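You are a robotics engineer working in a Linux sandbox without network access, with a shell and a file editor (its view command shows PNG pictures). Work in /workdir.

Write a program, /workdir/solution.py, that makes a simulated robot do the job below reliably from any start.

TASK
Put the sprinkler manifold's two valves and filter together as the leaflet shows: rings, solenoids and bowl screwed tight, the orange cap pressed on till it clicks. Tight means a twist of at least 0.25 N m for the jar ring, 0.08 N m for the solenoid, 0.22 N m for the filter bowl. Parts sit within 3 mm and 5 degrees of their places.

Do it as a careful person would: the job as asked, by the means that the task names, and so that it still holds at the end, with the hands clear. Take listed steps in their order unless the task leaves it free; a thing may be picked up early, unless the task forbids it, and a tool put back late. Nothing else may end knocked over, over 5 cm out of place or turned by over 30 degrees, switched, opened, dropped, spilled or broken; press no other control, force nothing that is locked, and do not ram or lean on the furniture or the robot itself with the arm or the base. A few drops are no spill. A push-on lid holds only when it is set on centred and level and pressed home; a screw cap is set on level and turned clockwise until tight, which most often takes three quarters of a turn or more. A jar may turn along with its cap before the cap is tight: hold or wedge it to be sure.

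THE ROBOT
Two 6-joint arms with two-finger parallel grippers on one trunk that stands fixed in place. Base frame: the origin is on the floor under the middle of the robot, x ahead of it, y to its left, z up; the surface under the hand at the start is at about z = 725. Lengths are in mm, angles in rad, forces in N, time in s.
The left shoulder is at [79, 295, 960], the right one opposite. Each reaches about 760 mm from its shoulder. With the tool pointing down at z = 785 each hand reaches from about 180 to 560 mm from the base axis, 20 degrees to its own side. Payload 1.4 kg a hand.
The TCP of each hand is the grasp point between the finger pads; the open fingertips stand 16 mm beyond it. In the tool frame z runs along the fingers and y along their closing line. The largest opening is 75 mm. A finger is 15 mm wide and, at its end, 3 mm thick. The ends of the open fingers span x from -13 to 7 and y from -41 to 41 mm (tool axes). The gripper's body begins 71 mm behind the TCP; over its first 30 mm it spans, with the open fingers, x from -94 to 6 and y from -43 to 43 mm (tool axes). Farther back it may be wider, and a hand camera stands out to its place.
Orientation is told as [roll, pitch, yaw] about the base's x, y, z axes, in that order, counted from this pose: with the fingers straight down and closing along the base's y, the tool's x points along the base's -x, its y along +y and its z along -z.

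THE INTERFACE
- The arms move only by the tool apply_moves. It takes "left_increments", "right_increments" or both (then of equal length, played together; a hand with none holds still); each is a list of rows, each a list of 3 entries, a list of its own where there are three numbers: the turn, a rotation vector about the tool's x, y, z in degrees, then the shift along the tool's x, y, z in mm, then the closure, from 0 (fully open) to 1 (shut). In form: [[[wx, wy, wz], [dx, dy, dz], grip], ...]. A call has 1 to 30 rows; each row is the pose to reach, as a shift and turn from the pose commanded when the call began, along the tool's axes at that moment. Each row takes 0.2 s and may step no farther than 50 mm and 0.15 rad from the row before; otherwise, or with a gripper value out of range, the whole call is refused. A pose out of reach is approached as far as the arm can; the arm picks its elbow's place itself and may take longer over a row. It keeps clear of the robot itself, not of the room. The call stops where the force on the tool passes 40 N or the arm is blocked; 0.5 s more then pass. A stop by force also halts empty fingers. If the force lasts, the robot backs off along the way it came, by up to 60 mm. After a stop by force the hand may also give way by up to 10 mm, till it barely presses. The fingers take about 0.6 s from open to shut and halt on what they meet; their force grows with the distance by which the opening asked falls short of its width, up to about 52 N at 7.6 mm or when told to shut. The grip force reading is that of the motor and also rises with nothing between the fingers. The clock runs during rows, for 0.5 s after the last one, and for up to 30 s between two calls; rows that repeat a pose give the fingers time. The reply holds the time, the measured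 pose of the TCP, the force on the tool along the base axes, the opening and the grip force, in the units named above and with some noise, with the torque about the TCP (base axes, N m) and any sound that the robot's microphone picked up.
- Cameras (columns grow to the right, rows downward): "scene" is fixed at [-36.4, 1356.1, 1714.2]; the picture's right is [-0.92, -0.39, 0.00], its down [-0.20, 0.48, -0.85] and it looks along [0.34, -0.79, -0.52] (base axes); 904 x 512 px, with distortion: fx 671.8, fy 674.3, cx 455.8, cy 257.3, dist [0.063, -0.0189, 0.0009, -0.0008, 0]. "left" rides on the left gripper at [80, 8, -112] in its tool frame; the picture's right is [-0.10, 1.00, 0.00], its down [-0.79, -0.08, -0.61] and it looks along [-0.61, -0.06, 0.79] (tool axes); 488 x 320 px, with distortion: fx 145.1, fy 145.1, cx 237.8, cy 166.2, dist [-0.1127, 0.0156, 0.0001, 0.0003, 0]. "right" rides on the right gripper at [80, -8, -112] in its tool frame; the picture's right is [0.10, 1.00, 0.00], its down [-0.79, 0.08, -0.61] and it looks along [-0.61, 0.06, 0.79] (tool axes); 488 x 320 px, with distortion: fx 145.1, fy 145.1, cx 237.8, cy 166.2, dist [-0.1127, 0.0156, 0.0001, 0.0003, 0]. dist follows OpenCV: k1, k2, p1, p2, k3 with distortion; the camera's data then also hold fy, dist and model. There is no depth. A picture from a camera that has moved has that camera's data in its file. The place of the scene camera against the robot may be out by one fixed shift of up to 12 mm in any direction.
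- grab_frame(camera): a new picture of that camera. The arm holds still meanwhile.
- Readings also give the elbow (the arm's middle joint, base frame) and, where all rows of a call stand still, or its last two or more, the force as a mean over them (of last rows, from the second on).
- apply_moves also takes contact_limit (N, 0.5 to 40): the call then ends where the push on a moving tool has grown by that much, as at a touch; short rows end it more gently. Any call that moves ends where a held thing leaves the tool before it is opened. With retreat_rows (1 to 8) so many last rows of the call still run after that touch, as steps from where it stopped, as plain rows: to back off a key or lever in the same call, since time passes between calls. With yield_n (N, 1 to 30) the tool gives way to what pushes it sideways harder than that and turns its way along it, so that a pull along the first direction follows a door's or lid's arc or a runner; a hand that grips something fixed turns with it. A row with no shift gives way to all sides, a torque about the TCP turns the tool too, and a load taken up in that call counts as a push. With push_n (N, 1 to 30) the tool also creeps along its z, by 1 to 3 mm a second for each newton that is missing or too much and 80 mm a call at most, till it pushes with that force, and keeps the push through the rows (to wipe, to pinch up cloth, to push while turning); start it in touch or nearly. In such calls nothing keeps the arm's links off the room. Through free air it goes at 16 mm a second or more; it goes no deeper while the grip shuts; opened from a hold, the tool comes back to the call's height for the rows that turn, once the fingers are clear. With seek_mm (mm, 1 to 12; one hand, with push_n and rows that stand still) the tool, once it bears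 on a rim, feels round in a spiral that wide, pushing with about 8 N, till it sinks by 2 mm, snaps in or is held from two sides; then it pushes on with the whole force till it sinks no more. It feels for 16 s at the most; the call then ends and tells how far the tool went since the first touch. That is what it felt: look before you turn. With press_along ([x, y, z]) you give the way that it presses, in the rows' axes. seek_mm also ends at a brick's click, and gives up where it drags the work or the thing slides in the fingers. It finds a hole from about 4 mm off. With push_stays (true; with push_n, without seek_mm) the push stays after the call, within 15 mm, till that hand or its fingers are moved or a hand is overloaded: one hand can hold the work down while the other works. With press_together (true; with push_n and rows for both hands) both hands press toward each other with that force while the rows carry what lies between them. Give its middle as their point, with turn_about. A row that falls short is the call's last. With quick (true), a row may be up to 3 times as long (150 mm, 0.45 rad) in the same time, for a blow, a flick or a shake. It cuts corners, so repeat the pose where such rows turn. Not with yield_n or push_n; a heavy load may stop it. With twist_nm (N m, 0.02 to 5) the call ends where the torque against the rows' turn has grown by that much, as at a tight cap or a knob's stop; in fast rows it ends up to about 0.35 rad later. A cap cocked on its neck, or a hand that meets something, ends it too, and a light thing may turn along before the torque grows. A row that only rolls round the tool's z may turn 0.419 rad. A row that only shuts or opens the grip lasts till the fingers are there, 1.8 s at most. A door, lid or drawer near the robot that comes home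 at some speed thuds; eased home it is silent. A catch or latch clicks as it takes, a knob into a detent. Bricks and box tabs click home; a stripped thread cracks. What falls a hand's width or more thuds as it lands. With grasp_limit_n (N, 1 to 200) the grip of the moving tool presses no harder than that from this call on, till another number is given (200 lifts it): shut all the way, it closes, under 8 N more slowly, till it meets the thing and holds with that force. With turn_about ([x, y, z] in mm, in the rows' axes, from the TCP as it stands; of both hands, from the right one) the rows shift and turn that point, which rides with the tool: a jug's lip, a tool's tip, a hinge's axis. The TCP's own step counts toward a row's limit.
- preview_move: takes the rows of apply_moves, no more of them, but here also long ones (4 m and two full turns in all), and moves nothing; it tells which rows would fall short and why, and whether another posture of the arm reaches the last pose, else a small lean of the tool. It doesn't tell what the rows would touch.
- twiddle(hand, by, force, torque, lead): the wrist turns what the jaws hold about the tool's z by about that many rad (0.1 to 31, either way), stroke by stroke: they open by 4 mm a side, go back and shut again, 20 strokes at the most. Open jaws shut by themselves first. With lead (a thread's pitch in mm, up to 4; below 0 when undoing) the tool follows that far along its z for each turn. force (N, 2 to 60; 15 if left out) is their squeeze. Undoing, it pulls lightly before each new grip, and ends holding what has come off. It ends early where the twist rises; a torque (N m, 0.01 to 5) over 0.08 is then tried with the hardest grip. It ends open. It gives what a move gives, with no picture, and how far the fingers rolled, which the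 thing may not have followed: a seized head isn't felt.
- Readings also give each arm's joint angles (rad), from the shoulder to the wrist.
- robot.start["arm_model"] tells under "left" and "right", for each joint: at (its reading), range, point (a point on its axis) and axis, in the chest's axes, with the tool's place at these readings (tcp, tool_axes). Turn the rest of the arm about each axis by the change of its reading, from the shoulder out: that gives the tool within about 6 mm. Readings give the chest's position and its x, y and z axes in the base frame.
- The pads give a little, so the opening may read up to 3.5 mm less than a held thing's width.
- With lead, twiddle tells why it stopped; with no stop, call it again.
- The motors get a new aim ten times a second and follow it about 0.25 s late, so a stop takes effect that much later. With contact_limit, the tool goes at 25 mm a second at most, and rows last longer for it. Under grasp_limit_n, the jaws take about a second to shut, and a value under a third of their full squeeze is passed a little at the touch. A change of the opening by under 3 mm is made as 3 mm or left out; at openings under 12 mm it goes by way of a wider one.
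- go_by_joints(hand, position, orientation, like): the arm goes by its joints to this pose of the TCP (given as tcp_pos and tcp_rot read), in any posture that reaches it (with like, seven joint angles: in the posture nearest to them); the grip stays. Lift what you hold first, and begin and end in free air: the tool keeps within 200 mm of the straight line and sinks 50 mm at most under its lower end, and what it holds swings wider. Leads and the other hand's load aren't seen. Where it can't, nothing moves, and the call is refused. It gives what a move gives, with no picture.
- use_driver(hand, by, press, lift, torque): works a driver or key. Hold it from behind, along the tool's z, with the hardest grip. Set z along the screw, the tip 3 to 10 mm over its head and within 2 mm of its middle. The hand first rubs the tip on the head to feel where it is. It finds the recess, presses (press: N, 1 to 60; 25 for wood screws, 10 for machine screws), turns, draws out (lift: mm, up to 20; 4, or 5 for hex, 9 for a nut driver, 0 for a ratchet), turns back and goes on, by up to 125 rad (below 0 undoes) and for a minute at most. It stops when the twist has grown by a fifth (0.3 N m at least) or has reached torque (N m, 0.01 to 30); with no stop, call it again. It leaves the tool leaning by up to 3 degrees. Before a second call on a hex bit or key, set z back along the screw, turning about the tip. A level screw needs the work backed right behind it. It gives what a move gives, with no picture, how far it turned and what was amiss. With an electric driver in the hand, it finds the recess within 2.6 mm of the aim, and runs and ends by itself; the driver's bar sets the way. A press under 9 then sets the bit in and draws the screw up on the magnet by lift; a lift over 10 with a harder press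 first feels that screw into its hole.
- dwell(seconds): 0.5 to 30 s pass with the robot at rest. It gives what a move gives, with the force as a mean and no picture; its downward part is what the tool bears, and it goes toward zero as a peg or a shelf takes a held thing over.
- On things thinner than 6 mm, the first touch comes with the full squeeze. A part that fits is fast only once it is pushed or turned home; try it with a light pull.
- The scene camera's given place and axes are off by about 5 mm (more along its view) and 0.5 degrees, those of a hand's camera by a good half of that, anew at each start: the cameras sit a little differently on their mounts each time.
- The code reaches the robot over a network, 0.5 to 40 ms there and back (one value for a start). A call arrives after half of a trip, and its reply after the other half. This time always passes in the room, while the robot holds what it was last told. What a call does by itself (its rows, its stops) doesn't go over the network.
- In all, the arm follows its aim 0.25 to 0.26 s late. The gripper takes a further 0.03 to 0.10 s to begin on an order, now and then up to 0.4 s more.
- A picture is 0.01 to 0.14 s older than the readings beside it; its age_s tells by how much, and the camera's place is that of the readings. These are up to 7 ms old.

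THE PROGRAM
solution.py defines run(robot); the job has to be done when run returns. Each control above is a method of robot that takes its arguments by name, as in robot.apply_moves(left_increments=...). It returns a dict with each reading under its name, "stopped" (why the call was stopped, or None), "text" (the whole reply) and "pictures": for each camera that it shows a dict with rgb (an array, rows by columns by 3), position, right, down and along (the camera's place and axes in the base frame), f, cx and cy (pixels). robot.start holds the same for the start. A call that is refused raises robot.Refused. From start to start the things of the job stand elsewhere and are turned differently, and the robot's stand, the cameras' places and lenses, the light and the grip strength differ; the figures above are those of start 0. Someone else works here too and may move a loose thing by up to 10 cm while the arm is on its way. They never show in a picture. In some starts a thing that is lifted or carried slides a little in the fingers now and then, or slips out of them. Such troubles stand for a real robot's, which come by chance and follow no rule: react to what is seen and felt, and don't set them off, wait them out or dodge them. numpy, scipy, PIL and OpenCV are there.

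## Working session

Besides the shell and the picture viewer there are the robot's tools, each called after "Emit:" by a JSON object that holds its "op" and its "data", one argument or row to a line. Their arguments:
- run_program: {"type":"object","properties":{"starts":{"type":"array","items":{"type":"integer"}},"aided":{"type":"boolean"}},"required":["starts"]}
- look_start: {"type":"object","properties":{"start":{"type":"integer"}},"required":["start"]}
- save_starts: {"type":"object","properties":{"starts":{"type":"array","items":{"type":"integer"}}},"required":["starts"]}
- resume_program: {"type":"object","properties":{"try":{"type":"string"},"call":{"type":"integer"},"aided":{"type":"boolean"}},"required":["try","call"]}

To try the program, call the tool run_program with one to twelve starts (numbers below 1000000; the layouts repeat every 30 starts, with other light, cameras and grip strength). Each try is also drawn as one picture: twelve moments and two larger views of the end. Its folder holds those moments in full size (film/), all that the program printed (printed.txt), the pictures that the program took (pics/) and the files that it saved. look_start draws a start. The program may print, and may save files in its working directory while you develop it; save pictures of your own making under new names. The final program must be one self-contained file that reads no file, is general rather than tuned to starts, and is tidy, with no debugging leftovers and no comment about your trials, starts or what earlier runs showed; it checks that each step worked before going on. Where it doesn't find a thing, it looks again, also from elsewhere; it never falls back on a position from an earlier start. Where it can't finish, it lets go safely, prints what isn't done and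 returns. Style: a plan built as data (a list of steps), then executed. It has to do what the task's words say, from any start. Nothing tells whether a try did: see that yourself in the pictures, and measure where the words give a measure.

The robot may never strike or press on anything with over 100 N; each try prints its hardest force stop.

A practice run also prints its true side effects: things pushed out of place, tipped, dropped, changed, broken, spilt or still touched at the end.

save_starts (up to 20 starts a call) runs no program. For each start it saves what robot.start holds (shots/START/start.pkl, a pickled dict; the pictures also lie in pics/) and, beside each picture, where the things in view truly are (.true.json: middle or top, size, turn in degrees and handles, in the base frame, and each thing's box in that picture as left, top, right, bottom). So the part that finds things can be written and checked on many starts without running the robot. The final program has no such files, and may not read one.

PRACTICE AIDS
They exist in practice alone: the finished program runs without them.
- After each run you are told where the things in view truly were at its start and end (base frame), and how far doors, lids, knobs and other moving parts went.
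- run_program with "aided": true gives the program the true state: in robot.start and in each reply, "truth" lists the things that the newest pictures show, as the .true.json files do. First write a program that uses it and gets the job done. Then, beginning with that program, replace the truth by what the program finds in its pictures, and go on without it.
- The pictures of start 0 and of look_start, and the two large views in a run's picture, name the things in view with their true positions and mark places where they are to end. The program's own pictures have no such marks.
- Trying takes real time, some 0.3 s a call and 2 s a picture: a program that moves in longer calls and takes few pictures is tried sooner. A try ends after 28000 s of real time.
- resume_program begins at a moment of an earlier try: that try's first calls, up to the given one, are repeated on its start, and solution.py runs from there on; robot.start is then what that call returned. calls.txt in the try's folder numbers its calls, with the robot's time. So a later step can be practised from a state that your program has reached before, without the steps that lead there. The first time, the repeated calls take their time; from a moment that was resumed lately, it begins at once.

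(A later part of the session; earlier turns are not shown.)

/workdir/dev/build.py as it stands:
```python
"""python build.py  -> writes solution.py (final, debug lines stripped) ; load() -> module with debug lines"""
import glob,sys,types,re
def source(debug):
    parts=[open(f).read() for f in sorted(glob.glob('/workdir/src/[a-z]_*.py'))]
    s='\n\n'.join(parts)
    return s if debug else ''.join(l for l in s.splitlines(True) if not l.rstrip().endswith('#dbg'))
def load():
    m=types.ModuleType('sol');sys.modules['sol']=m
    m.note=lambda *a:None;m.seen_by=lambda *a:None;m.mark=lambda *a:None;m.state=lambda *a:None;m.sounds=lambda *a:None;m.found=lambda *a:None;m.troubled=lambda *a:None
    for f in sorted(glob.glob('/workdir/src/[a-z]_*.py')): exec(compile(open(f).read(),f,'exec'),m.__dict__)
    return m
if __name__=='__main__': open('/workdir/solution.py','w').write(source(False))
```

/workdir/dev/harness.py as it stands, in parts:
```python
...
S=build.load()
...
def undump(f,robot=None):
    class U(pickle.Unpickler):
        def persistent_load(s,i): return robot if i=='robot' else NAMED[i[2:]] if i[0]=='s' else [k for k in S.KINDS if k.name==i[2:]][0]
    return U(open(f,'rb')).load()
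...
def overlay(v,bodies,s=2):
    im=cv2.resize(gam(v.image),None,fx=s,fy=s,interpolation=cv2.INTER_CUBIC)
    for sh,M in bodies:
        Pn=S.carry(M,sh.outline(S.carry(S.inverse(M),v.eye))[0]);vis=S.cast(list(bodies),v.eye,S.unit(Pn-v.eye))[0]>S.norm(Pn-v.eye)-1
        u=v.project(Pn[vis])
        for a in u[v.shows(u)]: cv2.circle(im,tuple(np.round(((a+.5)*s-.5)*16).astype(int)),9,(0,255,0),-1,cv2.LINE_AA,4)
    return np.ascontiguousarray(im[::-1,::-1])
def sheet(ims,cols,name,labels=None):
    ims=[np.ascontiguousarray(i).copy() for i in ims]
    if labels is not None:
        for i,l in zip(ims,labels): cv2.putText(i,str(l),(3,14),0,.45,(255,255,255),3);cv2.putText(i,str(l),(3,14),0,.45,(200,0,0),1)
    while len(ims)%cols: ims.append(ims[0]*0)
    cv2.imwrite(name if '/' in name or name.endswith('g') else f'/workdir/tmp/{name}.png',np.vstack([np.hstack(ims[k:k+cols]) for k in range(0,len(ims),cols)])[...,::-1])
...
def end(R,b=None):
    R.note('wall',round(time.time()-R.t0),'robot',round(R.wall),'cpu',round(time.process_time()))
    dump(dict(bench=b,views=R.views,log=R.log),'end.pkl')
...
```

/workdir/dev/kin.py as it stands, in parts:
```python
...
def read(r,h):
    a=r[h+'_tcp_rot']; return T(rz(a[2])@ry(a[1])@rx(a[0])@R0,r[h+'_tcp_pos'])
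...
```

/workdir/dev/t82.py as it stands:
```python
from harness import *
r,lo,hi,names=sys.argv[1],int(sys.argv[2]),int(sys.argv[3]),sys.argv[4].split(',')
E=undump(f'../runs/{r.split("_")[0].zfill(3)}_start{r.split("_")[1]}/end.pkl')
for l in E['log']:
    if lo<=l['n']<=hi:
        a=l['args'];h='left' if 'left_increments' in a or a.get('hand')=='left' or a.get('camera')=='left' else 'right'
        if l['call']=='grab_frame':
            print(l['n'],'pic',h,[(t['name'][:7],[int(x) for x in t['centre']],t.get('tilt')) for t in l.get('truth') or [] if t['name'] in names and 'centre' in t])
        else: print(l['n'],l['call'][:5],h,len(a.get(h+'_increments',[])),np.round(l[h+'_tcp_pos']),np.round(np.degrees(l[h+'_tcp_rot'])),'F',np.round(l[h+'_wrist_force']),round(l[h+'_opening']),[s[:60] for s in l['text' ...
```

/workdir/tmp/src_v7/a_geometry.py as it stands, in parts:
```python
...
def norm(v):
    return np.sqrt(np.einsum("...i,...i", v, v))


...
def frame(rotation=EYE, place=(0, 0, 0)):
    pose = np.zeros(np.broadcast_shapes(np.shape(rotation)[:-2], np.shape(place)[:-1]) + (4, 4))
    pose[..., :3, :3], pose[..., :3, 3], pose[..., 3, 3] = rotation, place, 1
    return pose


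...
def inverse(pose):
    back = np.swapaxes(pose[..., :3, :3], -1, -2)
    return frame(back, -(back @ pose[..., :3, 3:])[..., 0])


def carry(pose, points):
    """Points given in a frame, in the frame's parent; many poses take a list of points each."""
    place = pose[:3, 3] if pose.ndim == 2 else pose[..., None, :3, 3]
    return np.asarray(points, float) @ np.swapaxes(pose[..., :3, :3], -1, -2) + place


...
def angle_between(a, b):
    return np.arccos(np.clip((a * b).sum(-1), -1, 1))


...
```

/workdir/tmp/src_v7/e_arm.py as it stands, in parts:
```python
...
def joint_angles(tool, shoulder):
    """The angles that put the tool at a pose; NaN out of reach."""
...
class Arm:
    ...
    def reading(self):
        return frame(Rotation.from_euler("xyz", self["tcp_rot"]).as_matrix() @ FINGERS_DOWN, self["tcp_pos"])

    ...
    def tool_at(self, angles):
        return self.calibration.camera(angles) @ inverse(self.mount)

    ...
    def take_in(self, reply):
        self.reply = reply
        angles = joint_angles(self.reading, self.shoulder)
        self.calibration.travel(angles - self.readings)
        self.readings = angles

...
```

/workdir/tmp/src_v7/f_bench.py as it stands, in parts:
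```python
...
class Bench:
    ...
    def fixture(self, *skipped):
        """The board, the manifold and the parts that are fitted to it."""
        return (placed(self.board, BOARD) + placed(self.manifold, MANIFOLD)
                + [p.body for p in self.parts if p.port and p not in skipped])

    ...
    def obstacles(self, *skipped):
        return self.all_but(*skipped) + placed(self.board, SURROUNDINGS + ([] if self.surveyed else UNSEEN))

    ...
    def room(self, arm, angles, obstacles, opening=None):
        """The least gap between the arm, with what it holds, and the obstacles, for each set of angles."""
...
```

```bash
cd /workdir; sed -n 175,312p src/f_bench.py; sed -n 1,150p src/h_plan.py
```

```text
        rays = view.rays(pixels)
        depth, colours, _ = cast(self.fixture() + others, view.eye, rays)
        free = cast(view.hands, view.eye, rays)[2] < 0
        mask = np.zeros(view.image.shape[:2], np.float32)
        mask[tuple(pixels[free].astype(int).T[::-1])] = 1
        mask = cv2.dilate(mask, np.ones((6, 6)))
        points = view.eye + rays * np.minimum(depth, 1e4)[:, None]
        near = (abs(carry(inverse(self.board), points) + [40, 0, 0]) < [185, 350, 100]).all(1)
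        keep = self.random.permutation(np.flatnonzero(free & near & np.isfinite(colours[:, 0])))[:900]
        soft, stiffness = cv2.GaussianBlur(view.image, None, 1.5), np.linalg.inv(doubt)

        def score(xs):
            pixels = view.project(carry(inverse(twist(xs, view.eye)), points[keep]))
            shown = view.sample(pixels, mask) * view.shows(pixels)
            return (((likeness(view.sample(pixels, soft), colours[keep]) - .5) * shown).sum(1)
                    - .5 * ((xs @ stiffness) * xs).sum(1))
        if len(keep):
            view.pose = twist(search(score, np.zeros(6), doubt * 1.5, 9, 240, self.random)[0], view.eye) @ view.pose

    # ---- getting about

    def room(self, arm, angles, obstacles, opening=None):
        """The least gap between the arm, with what it holds, and the obstacles, for each set of angles."""
        balls = hand_balls(arm["opening"] if opening is None else opening)
        if arm.part:
            load = part_balls(arm.part.kind)
            balls = np.vstack([balls, np.c_[carry(arm.hold, load[:, :3]), load[:, 3]]])
        links = arm.link_balls(angles)
        points = np.concatenate([carry(arm.tool_at(angles), balls[:, :3]), links], 1)
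        radii = np.r_[balls[:, 3], np.full(links.shape[1], 40)]
        return np.minimum(gaps(obstacles, points, radii).min(1),
                          gaps(self.arm_bodies(self.other(arm)), points[:, ::5], radii[::5] + 30).min(1))

    def detours(self, arm, ends):
        """Corners of ways between two poses: first straight over the bench at some height, then at random."""
        outward = unit((ends[:, :3, 3] - arm.shoulder[:3, 3]) * [1, 1, 0])
        start, stop = angles = arm.angles_for(ends)
        for inward, level in product((.25, -.1), (0, 50, 80, 110, 140, 175, 210)):
            rise = np.maximum(BOARD_TOP + level - ends[:, 2, 3], 0)[:, None] * (level > 0)
            yield start, *arm.angles_for(moved(ends, rise * (Z - inward * outward))), stop
        high = np.c_[angles[:, :1], np.tile(arm.angles_for(self.rest_pose(arm))[1:], (2, 1))]
        for _ in range(80):
            lifted = arm.angles_for(moved(ends, self.random.normal((0, 0, 20), 12, (2, 3))))
            lifted = np.where(slack(lifted)[:, None] > .02, lifted, angles)
            far = lifted + self.random.uniform(.1, 1, (2, 1)) * (high - lifted) + self.random.normal(0, .08, (2, 6))
            yield start, lifted[0], *far, lifted[1], stop

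    def route(self, arm, tool):
        """Joint readings that lead to a pose, over whatever stands between, and the room at each; or None."""
        ends, obstacles = np.array([arm.aim, tool]), self.obstacles()
        wanted = np.minimum(self.room(arm, arm.angles_for(ends), obstacles) - 1.5, 14)
        best = (-np.inf, None)
        for number, corners in enumerate(map(np.array, self.detours(arm, ends))):
            if best[0] >= -number / 7 or wanted[1] < -2:
                break
            if slack(corners[1:-1]).min() < min(.02, slack(corners[[0, -1]]).min()) or np.isnan(corners).any():
                continue
            path = np.vstack([np.linspace(a, b, int(norm(b - a) / .035) + 2)[1:] for a, b in zip(corners, corners[1:])])
            away = norm(arm.tool_at(path)[:, None, :3, 3] - ends[:, :3, 3])
            room = self.room(arm, path, obstacles)
            spare = (room - np.minimum((wanted + .15 * away).min(1), 14)).min()
            needed = np.minimum((wanted + .3 * np.maximum(away - 20, 0)).min(1), 4)
            if spare > best[0] and (room > needed).all() and slack(path).min() > min(slack(corners).min(), 0) - .01:
                best = spare, (path, room)
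        number > 7 and note("route", number, best[0], wanted)  #dbg
        return best[1]

    def travel(self, arm, tool, make_way=True):
        if arm.adrift:
            with suppress(self.robot.Refused):
                arm.go_by_joints(arm.command)
        way, other = self.route(arm, tool), self.other(arm)
        if way is None and make_way and not other.part:
            self.park(other, False)
            way = self.route(arm, tool)
        if way is None:
            arm.mishaps.append(arm.angles_for(tool))
            raise Trouble("no clear way for the arm")
        path, room = way
        if not arm.follow(path, np.clip(1.3 * minimum_filter1d(room, 5), 7, 28 if arm.part else 39)):
            raise Trouble("the arm was stopped on its way")
        arm.adrift = norm(arm.command[:3, 3] - arm.reading[:3, 3]) > 5

    def rest_pose(self, arm):
        return tool_pose(arm.shoulder[:3, 3] + (240, 110 * arm.side, -20), 25 * DEG * arm.side)

    def park(self, arm, make_way=True):
        if norm(arm.pose[:3, 3] - self.rest_pose(arm)[:3, 3]) > 40:
            self.travel(arm, self.rest_pose(arm), make_way)

    def viewpoints(self, arm, target, distance=150, elevation=55 * DEG, aside=0.):
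        """Tool poses that show a point, with their costs, the nearest to the wish first."""
        offset = target - arm.shoulder[:3, 3]
        swing, tilt, below, far = grid(np.arange(-60, 61, 15) * DEG, np.arange(-20, 51, 10) * DEG,
                                       np.array([4, 12, 22]) * DEG, distance * np.array([1, 1.2, 1.45, 1.75, 2.1]))
        heading = np.arctan2(offset[1], offset[0]) + swing
        tools = tool_pose(np.zeros(3), heading, tilt)
        sight = tool_pose(np.zeros(3), heading, tilt + below)[:, :3, 2]
        tools[:, :3, 3] = target - far[:, None] * sight - (tools @ arm.mount)[:, :3, 3]
        angles = arm.angles_for(tools)
        cost = (3 * np.log(far / distance) + 2 * abs(np.pi / 2 - tilt - below - elevation)
                + abs(swing - aside) + abs(below - 12 * DEG) + arm.dislike(angles))
        order = np.argsort(cost)
        order = order[slack(angles[order]) > .1]
        obstacles = self.obstacles()
        for first in range(0, len(order), 25):
            some = order[first:first + 25]
            for i in some[self.room(arm, angles[some], obstacles) > 18]:
                yield cost[i], tools[i]

    def look_at(self, arm, target, **wish):
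        for _, tool in self.viewpoints(arm, target, **wish):
            self.travel(arm, tool)
            return self.look(arm)
        raise Trouble("no place to look from")

    def look_closely(self, target):
        """Two pictures of a place, from different sides."""
        arm = self.arms[int(carry(inverse(self.board), target)[1] < 10)]
        self.park(self.other(arm))
        first = np.sign(target[1] - (arm.pose @ arm.mount)[1, 3]) * 35 * DEG
        return [self.look_at(arm, target, distance=125, elevation=50 * DEG, aside=aside) for aside in (first, -first)]

    def survey(self):
        """Pictures of the whole working area. The first survey also calibrates the hands; later
        ones look from other places."""
        stations = np.array([(-60, 60, 0), (-130, 20, -30), (40, 130, 25), (-170, 160, 25), (-110, 270, -20),
                             (60, 280, -30), (50, 260, 30)])
        views = []
        for arm in self.arms:
            self.park(self.other(arm))
            own = []
            for x, y, aside in stations + self.surveyed * self.random.uniform(-1, 1, stations.shape) * (40, 30, 20):
                target = carry(self.board, (x, y * arm.side, 0))
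                own.append(self.look_at(arm, target, distance=220, aside=aside * DEG * arm.side))
            if not self.surveyed:
                arm.find_fingers(own[:4])
            views += [view for view in own if view.trusted]
# ---------------------------------------------------------------- planning grips and regrips

ROLLS = np.arange(36) * 10 * DEG
CORNERS = np.array([(6.5, 0, 16), (-6, 0, 16), (-94, 43, -69), (-94, -43, -69), (6, 45, -48), (6, -45, -48),
                    (105, 22, -105), (105, -22, -105), (-80, 0, -115)])


def open_width(radius):
    return min(2 * radius + 13, FULL_OPENING)


def band_grips(kind):
    """Grips across a part's round bands: the tool's pose on the part, half the width held and a cost."""
    for (radius, low, high), tilt, beyond in product(kind.bands, np.arange(-180, 180, 5) * DEG, (3.5, 7, 11, 16)):
        # The fingertips reach that far beyond the part's axis.
        beyond = min(beyond, radius - .9) if beyond < 4 else beyond
        tool, forward = tool_pose(np.zeros(3), 0., tilt), 1 if tilt >= 0 else -1
        tips = carry(tool, CORNERS[:2])
        heights = np.arange(low - 10, high + 10, max((high - low) / 25, .5)) - tips[:, 2].mean()
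        tools = shift(forward * (beyond - (forward * tips[:, 0]).max()), 0, heights) @ tool
        line = np.arange(low + .125, high, .25)
        x, _, z = np.moveaxis(carry(inverse(tools), np.outer(line, Z)), -1, 0)
        inset = np.minimum.reduce([16 - z, 6.5 - x, x + 9, (x - np.interp(z, *FINGER.T[:2])) * .7, z + 15])
        touch = np.clip(inset / 4, 0, 1)
        length = touch.sum(1) / 4 + 1e-6
        balls = hand_balls(2 * radius)
        points = carry(tools, balls[:, :3])
        margin = (kind.shape.distance(points, radius + .5) - balls[:, 3]).min(1)
        good = np.flatnonzero((margin > 1.2) & (kind.shape.distance(points) - balls[:, 3] > -.2).all(1)
                              & (length > min(2.4, .15 * (high - low))))
        cost = (8 / np.clip(length, 1.5, 18) + abs(touch @ line / (4 * length) - kind.length / 2) / 60
                + 4 / np.clip(inset.max(1), 1.5, 7) + 3 / np.clip(margin, 1.2, 5))
        if len(good):
            for i in sorted({good[cost[good].argmin()], *good[np.linspace(0, len(good) - 1, 5).round().astype(int)]}):
                yield tools[i], radius, cost[i]


def tips_at(place, tilt):
    """The tool's pose with the lowest stretch of the fingertips just above a place."""
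    tool = tool_pose(np.zeros(3), 0., tilt)
    low, high = sorted(carry(tool, CORNERS[:2]), key=lambda corner: corner[2])
    return moved(tool, place - low - (high - low) * [1, 1, 0] * np.interp(abs(tilt), (0, 30 * DEG), (.5, .12)))


def wall_grips(kind):
    """A soft ring stays round when it is held by its wall."""
    half = np.ptp(kind.shape.corners[:, 0]) / 2
    for tilt, side in product(np.arange(-20, 61, 5) * DEG, (1, -1)):
        yield tips_at((0, side * (kind.radius - half), .7), tilt), half, 2 * abs(tilt)


def pinches(kind):
    """Grips across a soft ring, with the fingers reaching well below it."""
    for tilt in np.arange(-30, 41, 5) * DEG:
        yield tips_at((0, 0, -6.8), tilt), kind.radius, 3 * abs(tilt - 20 * DEG)


def end_grips(kind):
    """Grips on the two ends of a short part that lies along a wall."""
    for side, aside, beyond in product((1, -1), (-4, -2, 0, 2, 4), (1.5, 3, 5)):
        tool = frame(turn(X, side * 90 * DEG), kind.shape.middle) @ shift(-aside, 0, beyond - 16)
        yield tool, kind.length / 2, abs(aside) / 4 + 4 / beyond


class Grips:
    """The ways to hold a kind of part, but for the roll about its axis."""

    def __init__(self, grips):
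        self.tools, self.radii, self.costs = (np.array(a) for a in zip(*grips))
        self.costs -= self.costs.min()
        # A slant about these axes lowers the edge near the hand or, held by the wall, the edge across from it.
        aside, ahead = np.sign(self.tools[:, 1:2, 3].round(3)), np.sign(self.tools[:, :1, 2])
        self.slant_axes = np.where(aside, aside * X, -ahead * Y)

    @staticmethod
    @cache
    def of(kind):
        return Grips(wall_grips(kind) if kind.soft else band_grips(kind))


def way_out(tools):
    """The direction in which open fingers leave a part: up and back, square to the closing line."""
    closing = tools[..., :3, 1]
    return unit(Z - closing * closing[..., 2:] - .5 * tools[..., :3, 2])


def reach_cost(angles):
    spare = slack(angles)
    return np.where(spare > .06, .06 / np.maximum(spare, .06) + .1 * norm(angles[..., 4:]) ** 2, np.inf)


class Stance:
    """A pose of a part, with the cost of each grip and roll for each arm. The costs are first
    guessed from reach alone; those that matter are then checked against the obstacles."""

    def __init__(self, bench, grips, pose, obstacles, wanted=None, toll=0., sweep=0, slants=(0,), rise=22):
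        self.bench, self.grips, self.pose, self.obstacles, self.toll = bench, grips, pose, obstacles, toll
        self.rolled = pose @ frame(turn(Z, ROLLS))
        self.costs = np.full((2, len(self.grips.costs), len(ROLLS)), np.inf, np.float32)
        self.checked = np.zeros(self.costs.shape[:2], bool)
        self.sweep, self.slants, self.rise = sweep, slants, rise
        for a, arm in enumerate(bench.arms):
            chosen = np.flatnonzero(np.ones(len(self.grips.costs)) if wanted is None else wanted[a])
            upward = np.einsum("rj,gjk->grk", self.rolled[:, 2], self.grips.tools[chosen])
            lowest = (upward[..., :3] @ CORNERS.T).min(-1) + upward[..., 3]
            g, r = np.nonzero((lowest > BOARD_TOP - BOARD_THICK + .3) & (upward[..., 2] < -.15))
            tools = np.array([self.tools(chosen[g], r, slant) for slant in slants])
            angles = arm.angles_for(tools)
            needed, *wished = reach_cost(angles)
            self.costs[a, chosen[g], r] = (needed + np.minimum(sum(wished), 1.5) + 3 * tools[0, :, 2, 1] ** 2
                                           + arm.dislike(angles[0]))
        self.least = self.with_sweep(self.costs).min(-1)

    def tools(self, g, r, slant=0):
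        grips = self.grips.tools[g]
        if slant and grips.size:
            grips = frame(Rotation.from_rotvec(slant * self.grips.slant_axes[g]).as_matrix()) @ grips
        return self.rolled[r] @ grips

    def with_sweep(self, costs):
        """A part that is to be screwed must also be free to turn clockwise for some way."""
        return np.max([np.roll(costs, k, -1) for k in range(self.sweep + 1)], 0)

    def check(self, a, g):
        arm, rolls = self.bench.arms[a], np.flatnonzero(np.isfinite(self.costs[a, g]))
        tools, radius = np.array([self.tools(g, rolls, slant) for slant in self.slants]), self.grips.radii[g]
        back = moved(tools[0], 25 * way_out(tools[0]))
        balls = np.vstack([hand_balls(open_width(radius)), finger_balls(2 * radius)])
        tips = balls[:, 2] > 5
        room = gaps(self.obstacles, carry(tools, balls[:, :3]), balls[:, 3], 10).min(0)
        at_tips = room[:, tips].min(1)
        elsewhere = np.minimum(room[:, ~tips].min(1),
                               gaps(self.obstacles, carry(back, balls[:, :3]), balls[:, 3], 10).min(1))
        penalty = 1 / np.clip(at_tips, .1, 4) + 5 / np.maximum(elsewhere, .1) - .75
        spare = slack(arm.angles_for(np.array([back, moved(tools[0], self.rise * Z)]))).min(0)
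        free = (at_tips > .3) & (elsewhere > 2) & (spare > .03)
        self.costs[a, g, rolls] += np.where(free, penalty, np.inf)
        self.least[a, g], self.checked[a, g] = self.with_sweep(self.costs[a, g]).min(), True

    def tool(self, a, g):
        return self.tools(g, self.with_sweep(self.costs[a, g]).argmin())

    def best(self, sweep):
        """The cheapest grip that is free to sweep so far: its cost and a leg that goes nowhere."""
        self.sweep = sweep
        self.least = self.with_sweep(self.costs).min(-1)
        while np.isfinite(self.least).any():
            costs = self.least + self.grips.costs
            a, g = np.unravel_index(costs.argmin(), costs.shape)
            if self.checked[a, g]:
```

```bash
cd /workdir/dev; cat > t83.py <<'EOF'
from harness import *
import glob
ims=[];L=[]
for a in sys.argv[1:]:
    r,n=a.split(':');fs=sorted(glob.glob(f'../runs/{r.split("_")[0].zfill(3)}_start{r.split("_")[1]}/cases/*.pkl'));f=[x for x in fs if 'begin' not in x and int(x.split('/')[-1][:4])<=int(n)][-1];c=undump(f);b=c['b']
    for v in c['views'][:1]:
        ims.append(cv2.resize(overlay(v,b.fixture()+[c['part'].body]),None,fx=.75,fy=.75,interpolation=cv2.INTER_AREA));L.append(f"{r}:{c['n']}")
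sheet(ims,2,'/workdir/tmp/a.jpg',L)
EOF
python t83.py 26_88:306 26_88:312 26_88:324 26_88:330; python t82.py 26_86 203 236 bonnet | cut -c1-130
```

```text
203 apply right 1 [ 579. -150.  823.] [  8. -54.   6.] F [-1. -0.  2.] 47 []
204 apply right 5 [ 574. -152.  847.] [  8. -54.   6.] F [ 5.  2. -1.] 47 []
205 pic right [('bonnet', [517, 134, 760], 0), ('bonnet', [581, -149, 807], 0)]
206 pic left [('bonnet', [517, 134, 760], 0), ('bonnet', [581, -149, 807], 0)]
207 apply right 20 [ 313. -436.  938.] [  3.  -4. -27.] F [-1.  1. -2.] 47 []
208 apply left 15 [555. 135. 794.] [ -1. -28.  12.] F [ 4. -2. -1.] 75 []
209 pic left [('bonnet', [517, 134, 760], 0), ('bonnet', [573, -190, 796], 124)]
210 apply left 11 [536. 103. 795.] [ -3. -29. -45.] F [ 4. -0. -1.] 75 []
211 pic left [('bonnet', [517, 134, 760], 0), ('bonnet', [573, -190, 796], 124)]
212 apply left 15 [317. 392. 936.] [-1.  1. 26.] F [0. 1. 0.] 75 []
213 apply right 1 [ 314. -436.  938.] [  3.  -4. -27.] F [ 1. -1. -0.] 47 []
214 apply right 22 [502. 128. 814.] [  5. -54.  41.] F [-2. -1.  2.] 47 []
215 pic right [('bonnet', [517, 134, 760], 0), ('bonnet', [573, -190, 796], 124)]
216 apply right 7 [509. 136. 778.] [  5. -54.  41.] F [-7. -6.  3.] 47 []
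217 apply right 7 [510. 136. 781.] [  5. -55.  41.] F [-5. -5.  2.] 47 []
218 apply right 7 [510. 137. 780.] [  5. -55.  41.] F [-5. -4.  2.] 47 []
219 apply right 2 [511. 138. 781.] [  5. -55.  41.] F [-3. -2.  0.] 32 []
220 pic right [('bonnet', [517, 134, 760], 0), ('bonnet', [573, -190, 796], 124)]
221 apply right 5 [509. 137. 798.] [  5. -54.  41.] F [ 6.  6. -3.] 32 []
222 apply right 20 [ 575. -239.  861.] [  6. -54.  -3.] F [-4. -0.  3.] 32 []
223 apply left 19 [ 540. -107.  891.] [ -5. -50. -71.] F [-12.   7.  -1.] 75 []
224 pic right [('bonnet', [579, -237, 844], 1), ('bonnet', [573, -190, 796], 124)]
225 pic left [('bonnet', [579, -237, 844], 1), ('bonnet', [573, -190, 796], 124)]
226 apply right 2 [ 575. -238.  856.] [  6. -54.  -3.] F [0. 0. 2.] 32 []
227 apply right 7 [ 577. -238.  857.] [  6. -54.  -3.] F [-1. -1.  2.] 32 []
228 apply right 5 [ 578. -238.  833.] [  6. -51.  -3.] F [-3. -0.  2.] 32 []
229 pic right [('bonnet', [581, -236, 817], 4), ('bonnet', [573, -190, 796], 124)]
230 pic left [('bonnet', [581, -236, 817], 4), ('bonnet', [573, -190, 796], 124)]
231 apply right 2 [ 577. -239.  830.] [  6. -50.  -3.] F [-6. -0.  2.] 32 []
232 apply right 7 [ 576. -239.  830.] [  6. -49.  -3.] F [-0.  0.  3.] 32 []
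233 apply right 10 [ 578. -238.  822.] [  7. -53.  -4.] F [-2. -0.  6.] 32 []
234 apply right 1 [ 578. -238.  822.] [  7. -53.  -4.] F [-2.  0.  6.] 32 []
235 apply right 1 [ 578. -239.  823.] [  7. -53.  -4.] F [1. 1. 2.] 32 []
236 apply right 1 [ 577. -240.  822.] [  7. -53.  -4.] F [1. 0. 1.] 47 []
```

View /workdir/tmp/a.jpg

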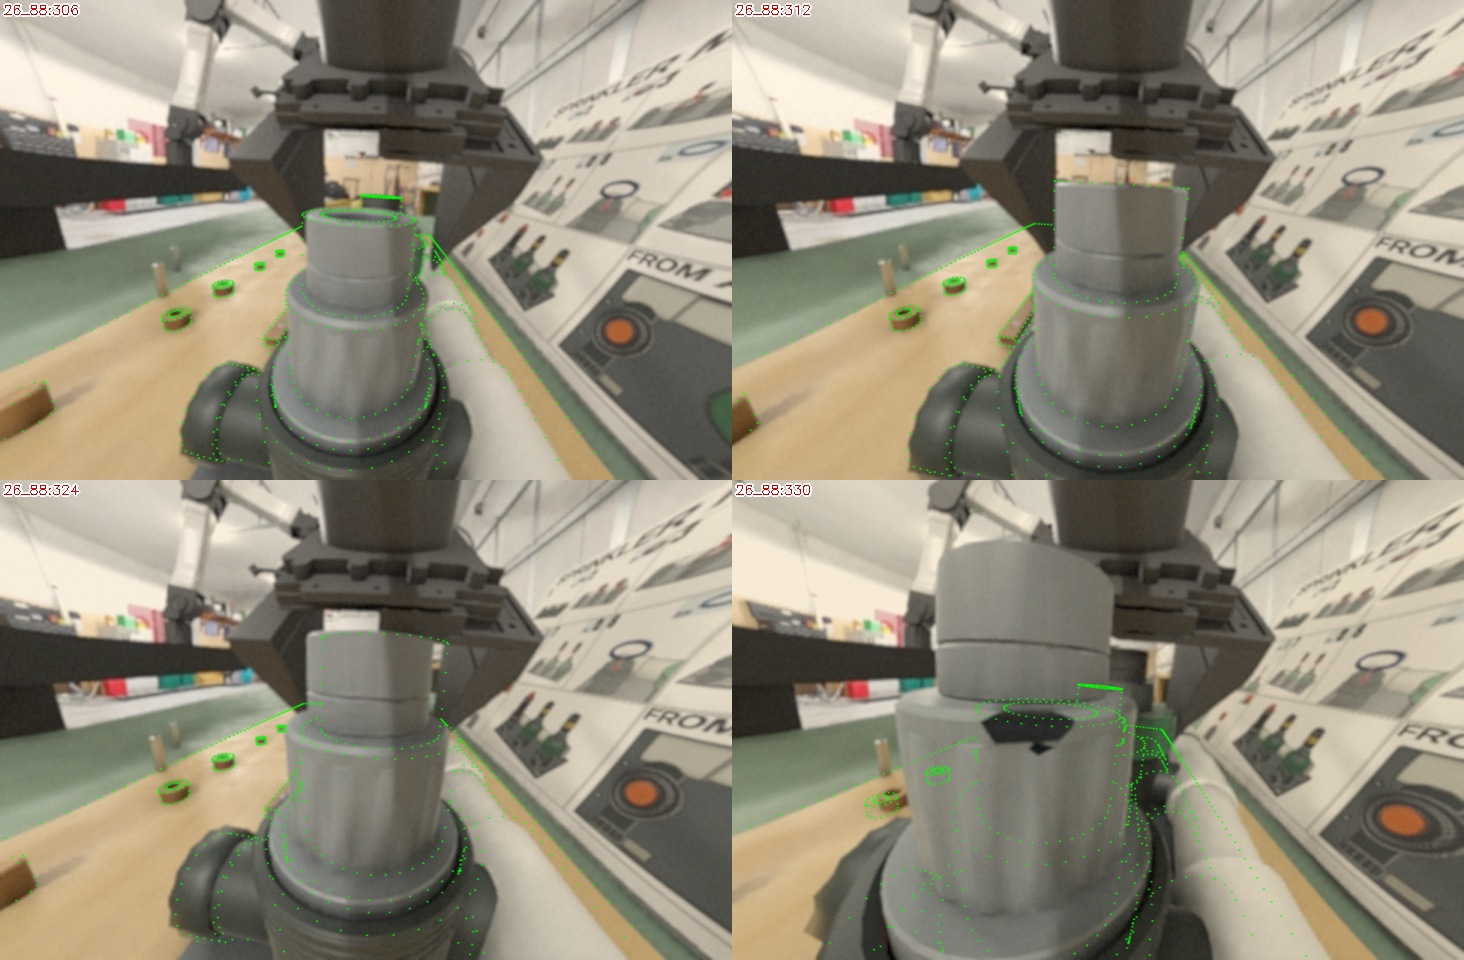

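```bash
cd /workdir/dev; cat > t84.py <<'EOF'
from harness import *
import glob
from scipy.spatial.transform import Rotation as Ro
def rd(l,h): return S.frame(Ro.from_euler('xyz',l[h+'_tcp_rot']).as_matrix()@S.FINGERS_DOWN,l[h+'_tcp_pos'])
r,n0,n1=sys.argv[1],int(sys.argv[2]),int(sys.argv[3]);D=f'../runs/{r.split("_")[0].zfill(3)}_start{r.split("_")[1]}'
f=[x for x in sorted(glob.glob(D+'/cases/*.pkl')) if int(x.split('/')[-1][:4])<=n0][-1];c=undump(f);b=c['b'];print(f)
if 'best' in c: c['part'].pose=c['best']
E=undump(D+'/end.pkl');obst=b.obstacles()
for l in E['log']:
    if c['n']<l['n']<=n1 and l['call']!='grab_frame':
        a=l['args'];h='left' if 'left_increments' in a or a.get('hand')=='left' else 'right';arm=b.arms[h=='right']
        if l['call']=='apply_moves':
            cm=np.array([arm.command@S.frame(Ro.from_rotvec(np.radians(w)).as_matrix(),d) for w,d,g in a[h+'_increments']])
            ang=S.joint_angles(cm,arm.shoulder);room=b.room(arm,ang,obst);T=arm.tool_at(ang)
            print(l['n'],h,'open',round(arm['opening']))
            if len(cm)>1:
                for t,ro,an in list(zip(T,room,ang))[:int(sys.argv[4])]: print('   ',np.round(S.carry(S.inverse(b.board),t[:3,3])),'tilt %.0f'%np.degrees(S.angle_between(t[:3,2],-S.Z)),'room %.1f'%ro,np.round(an,2))
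            arm.command=cm[-1]
        arm.take_in(l);print('   end lag',np.round(arm.command[:3,3]-arm.reading[:3,3],1))
EOF
python t84.py 26_86 206 207 8; python t84.py 26_69 833 837 30 | grep -v "room [2-9][0-9]\.\|room 1[0-9][0-9]"
```

```text
../runs/026_start86/cases/0206_examine.pkl
207 right open 47
    [32. -5. 96.] tilt 50 room -19.8 [ 0.27  0.58  1.9  -0.28 -0.01 -0.1 ]
    [ 31. -11.  97.] tilt 50 room -14.4 [ 0.26  0.58  1.9  -0.26 -0.01 -0.1 ]
    [ 30. -18.  97.] tilt 49 room -9.0 [ 0.25  0.57  1.89 -0.24 -0.01 -0.1 ]
    [ 29. -25.  98.] tilt 48 room -3.5 [ 0.24  0.56  1.89 -0.22 -0.01 -0.1 ]
    [ 28. -32.  98.] tilt 47 room -2.6 [ 0.22  0.56  1.89 -0.19 -0.01 -0.09]
    [ 26. -39.  99.] tilt 46 room 0.2 [ 0.21  0.55  1.89 -0.17 -0.01 -0.09]
    [ 25. -45.  99.] tilt 46 room 7.2 [ 0.2   0.55  1.89 -0.15 -0.01 -0.09]
    [ 23. -52. 100.] tilt 45 room 12.0 [ 0.19  0.54  1.88 -0.13 -0.   -0.09]
   end lag [1.2 0.3 1.9]
../runs/026_start69/cases/0833_examine.pkl
834 right open 20
    [ 12.  90. 103.] tilt 50 room -34.8 [ 0.71  1.07  0.94  0.21  0.05 -0.11]
    [ 11.  89. 110.] tilt 50 room -30.5 [ 0.71  1.06  0.95  0.22  0.05 -0.11]
    [ 10.  88. 117.] tilt 50 room -26.1 [ 0.71  1.04  0.95  0.24  0.05 -0.11]
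    [  9.  87. 124.] tilt 50 room -27.9 [ 0.71  1.02  0.95  0.25  0.05 -0.11]
    [  7.  86. 131.] tilt 50 room -32.5 [ 0.71  1.01  0.96  0.26  0.05 -0.11]
    [  6.  84. 137.] tilt 50 room -31.6 [ 0.71  0.99  0.96  0.27  0.05 -0.11]
    [  7.  80. 140.] tilt 49 room -26.9 [ 0.71  0.98  0.97  0.28  0.05 -0.11]
    [  9.  74. 141.] tilt 49 room -21.8 [ 0.7   0.97  0.97  0.29  0.05 -0.11]
    [ 12.  67. 141.] tilt 48 room -16.2 [ 0.69  0.97  0.98  0.3   0.05 -0.11]
    [ 14.  61. 142.] tilt 48 room -10.2 [ 0.68  0.96  0.99  0.3   0.05 -0.11]
    [ 16.  54. 142.] tilt 48 room -4.0 [ 0.67  0.95  1.    0.31  0.05 -0.1 ]
    [ 18.  48. 142.] tilt 47 room 2.3 [ 0.66  0.95  1.    0.32  0.05 -0.1 ]
    [ 20.  41. 143.] tilt 47 room 8.6 [ 0.65  0.94  1.01  0.33  0.05 -0.1 ]
    [ 22.  35. 143.] tilt 46 room 14.9 [ 0.64  0.93  1.02  0.33  0.05 -0.1 ]
    [ 24.  28. 144.] tilt 46 room 9.2 [ 0.63  0.93  1.02  0.34  0.05 -0.1 ]
    [ 25.  21. 144.] tilt 46 room 3.2 [ 0.62  0.92  1.03  0.35  0.05 -0.1 ]
    [ 27.  15. 145.] tilt 45 room -0.9 [ 0.61  0.91  1.04  0.36  0.05 -0.1 ]
    [ 29.   8. 145.] tilt 45 room -0.5 [ 0.6   0.9   1.05  0.36  0.05 -0.1 ]
    [ 30.   1. 146.] tilt 44 room -0.1 [ 0.59  0.9   1.05  0.37  0.05 -0.1 ]
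    [ 31.  -5. 146.] tilt 44 room 0.4 [ 0.58  0.89  1.06  0.38  0.05 -0.1 ]
    [ 32. -12. 147.] tilt 43 room 2.1 [ 0.57  0.88  1.07  0.39  0.05 -0.09]
    [ 34. -19. 147.] tilt 43 room 2.6 [ 0.56  0.88  1.08  0.39  0.05 -0.09]
    [ 35. -26. 148.] tilt 43 room 3.0 [ 0.55  0.87  1.08  0.4   0.05 -0.09]
    [ 36. -33. 148.] tilt 42 room 7.2 [ 0.53  0.86  1.09  0.41  0.05 -0.09]
    [ 36. -39. 149.] tilt 42 room 13.1 [ 0.52  0.85  1.1   0.42  0.05 -0.09]
    [ 37. -46. 149.] tilt 41 room 19.4 [ 0.51  0.85  1.1   0.42  0.05 -0.09]
    [ 38. -53. 150.] tilt 41 room 14.6 [ 0.5   0.84  1.11  0.43  0.04 -0.09]
    [ 38. -60. 150.] tilt 40 room 9.9 [ 0.49  0.83  1.12  0.44  0.04 -0.09]
    [ 39. -67. 151.] tilt 40 room 5.7 [ 0.48  0.83  1.13  0.45  0.04 -0.09]
    [ 39. -73. 151.] tilt 39 room 4.9 [ 0.47  0.82  1.13  0.45  0.04 -0.08]
   end lag [  3.1 -42.9 -22.1]
835 right open 19
    [ 39. -81. 153.] tilt 39 room 6.9 [ 0.46  0.81  1.14  0.46  0.04 -0.08]
    [ 39. -87. 154.] tilt 39 room 7.4 [ 0.45  0.8   1.15  0.47  0.04 -0.08]
    [ 39. -94. 154.] tilt 38 room 8.8 [ 0.44  0.8   1.16  0.48  0.04 -0.08]
    [  39. -101.  155.] tilt 38 room 9.3 [ 0.43  0.79  1.16  0.49  0.04 -0.08]
    [  39. -109.  155.] tilt 37 room 9.8 [ 0.42  0.78  1.17  0.49  0.04 -0.08]
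    [  39. -116.  156.] tilt 37 room 11.6 [ 0.41  0.77  1.18  0.5   0.04 -0.08]
    [  38. -126.  157.] tilt 36 room 18.7 [ 0.39  0.76  1.19  0.51  0.04 -0.08]
   end lag [-0.5 -0.6  0.3]
836 left open 39
   end lag [3.2 0.5 0.6]
837 left open 45
    [36. 81. 99.] tilt 30 room 19.5 [-0.41  1.11  0.7   1.05  0.49  0.95]
   end lag [ 1.1  1.1 -1.6]
```

```bash
cd /workdir/dev; cat > t85.py <<'EOF'
from harness import *
import glob,re
# screwing: start heading, look steps, drags
for D in sorted(glob.glob('../runs/02[46]_start*')):
    L=open(D+'/trace.txt').read().splitlines();E={l['n']:l for l in undump(D+'/end.pkl')['log']};cur=None;out=[]
    for l in L:
        w=l.split()
        if len(w)<2: continue
        if w[1]=='BEGIN': name=w[2]
        if w[1]=='stroke': cur=dict(name=name,hand=w[2],span=w[3],tilt=w[4],steps=[],sh=[],drag=[],head=None);out.append(cur)
        if w[1]=='look': last=l
        if w[1]=='drag' and cur:
            n=[float(x) for x in re.findall(r'-?\d+\.?\d*',last.split('step')[1])]
            cur['steps'].append(np.linalg.norm(n[3:6]));cur['sh'].append(float(last.split()[4]));cur['drag'].append(np.hypot(*[float(x) for x in re.findall(r'-?\d+\.?\d*',l.split('drag')[1])[:2]]))
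            if cur['head'] is None:
                k=int(w[0]);k=max(x for x in E if x<=k and E[x]['call']=='apply_moves');cur['head']=np.degrees(E[k][cur['hand']+'_tcp_rot'][2])
    print(D[-10:],' '.join(f"{c['name']}{c['hand'][0]}{c['head']:.0f}/{float(c['span']):.0f}:s{np.mean(c['steps']):.0f},{max(c['steps']):.0f}d{max(c['drag']):.0f}" for c in out if c['steps']))
EOF
python t85.py
```

```text
24_start30 6l24/90:s1,4d4 7r68/90:s1,3d4 10l36/110:s1,2d2 11r74/110:s2,3d3 14l43/110:s2,4d2
24_start31 6r63/90:s1,2d3 7r72/110:s1,3d3
24_start35 
24_start37 6l28/110:s1,4d5 7r82/110:s1,3d3 10l50/130:s1,3d3 11r93/130:s1,3d2 14l54/130:s1,2d3
24_start38 6l24/90:s2,4d4 7r76/90:s1,3d3 10l37/110:s1,3d2 11r121/130:s2,3d3 11r88/110:s1,4d4 14l44/110:s1,2d2
24_start40 6l18/110:s1,4d4 7r83/110:s1,3d4 10r95/110:s1,4d3 11r93/130:s1,3d3 14l38/130:s1,3d2
24_start42 6l16/110:s1,4d4 7r81/110:s1,2d3
24_start46 6r81/110:s1,4d3 7r82/130:s1,2d2 10r90/130:s2,3d3 11r80/130:s1,3d3
24_start53 6r79/110:s1,3d3 7r79/130:s1,4d4 10r78/110:s1,3d3 11r79/130:s1,3d3 14l31/110:s1,4d4
24_start55 6l34/110:s1,4d3 7r81/110:s1,2d3 10l47/130:s1,3d2 11r96/130:s1,3d3 14l54/130:s1,2d2
24_start56 6r79/130:s1,2d2 7r70/130:s1,3d3
24_start58 
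26_start61 6r63/90:s1,5d4 7r64/110:s1,3d3 10r76/110:s1,3d3 11r76/110:s1,3d2 14l33/90:s1,5d4
26_start65 6l17/90:s1,4d4 7r76/90:s1,3d3 10l25/110:s2,5d2 11r91/110:s1,4d4 14l38/110:s2,5d3
26_start66 6l28/110:s1,3d3 7r83/110:s1,3d3 10l39/130:s1,4d3 11r101/130:s1,2d3 14l48/130:s1,3d3
26_start69 6l13/110:s1,4d5 7r81/110:s1,3d3 10l29/130:s2,3d3 11r94/130:s1,3d3
26_start72 6l16/110:s1,3d3 7r82/110:s1,3d3 10l25/110:s1,2d2 11r90/130:s1,3d3 14l35/130:s1,3d2
26_start73 6r61/70:s1,3d3 7r72/90:s1,4d4 10r84/110:s1,3d3 11r75/110:s1,2d2 14l50/110:s1,3d2
26_start75 6r83/110:s1,3d3 7r84/130:s1,3d3 10r98/130:s2,3d2 11r84/130:s1,2d2 14l33/110:s1,4d3
26_start76 6r71/110:s1,3d3 7r81/130:s1,3d3 10r90/130:s1,3d3 11r81/130:s1,3d3 14l28/110:s1,3d2
26_start77 6r83/110:s1,3d3 7r84/130:s1,2d2 10r95/130:s1,4d3 11r84/130:s1,3d3 14l22/110:s1,2d2
26_start78 6r74/90:s1,4d3 7r88/110:s1,4d3 10r90/110:s1,3d2 11r77/110:s1,3d3 14l44/110:s2,3d2
26_start86 
26_start88 6r89/130:s3,15d9 6r71/110:s0,0d0
```

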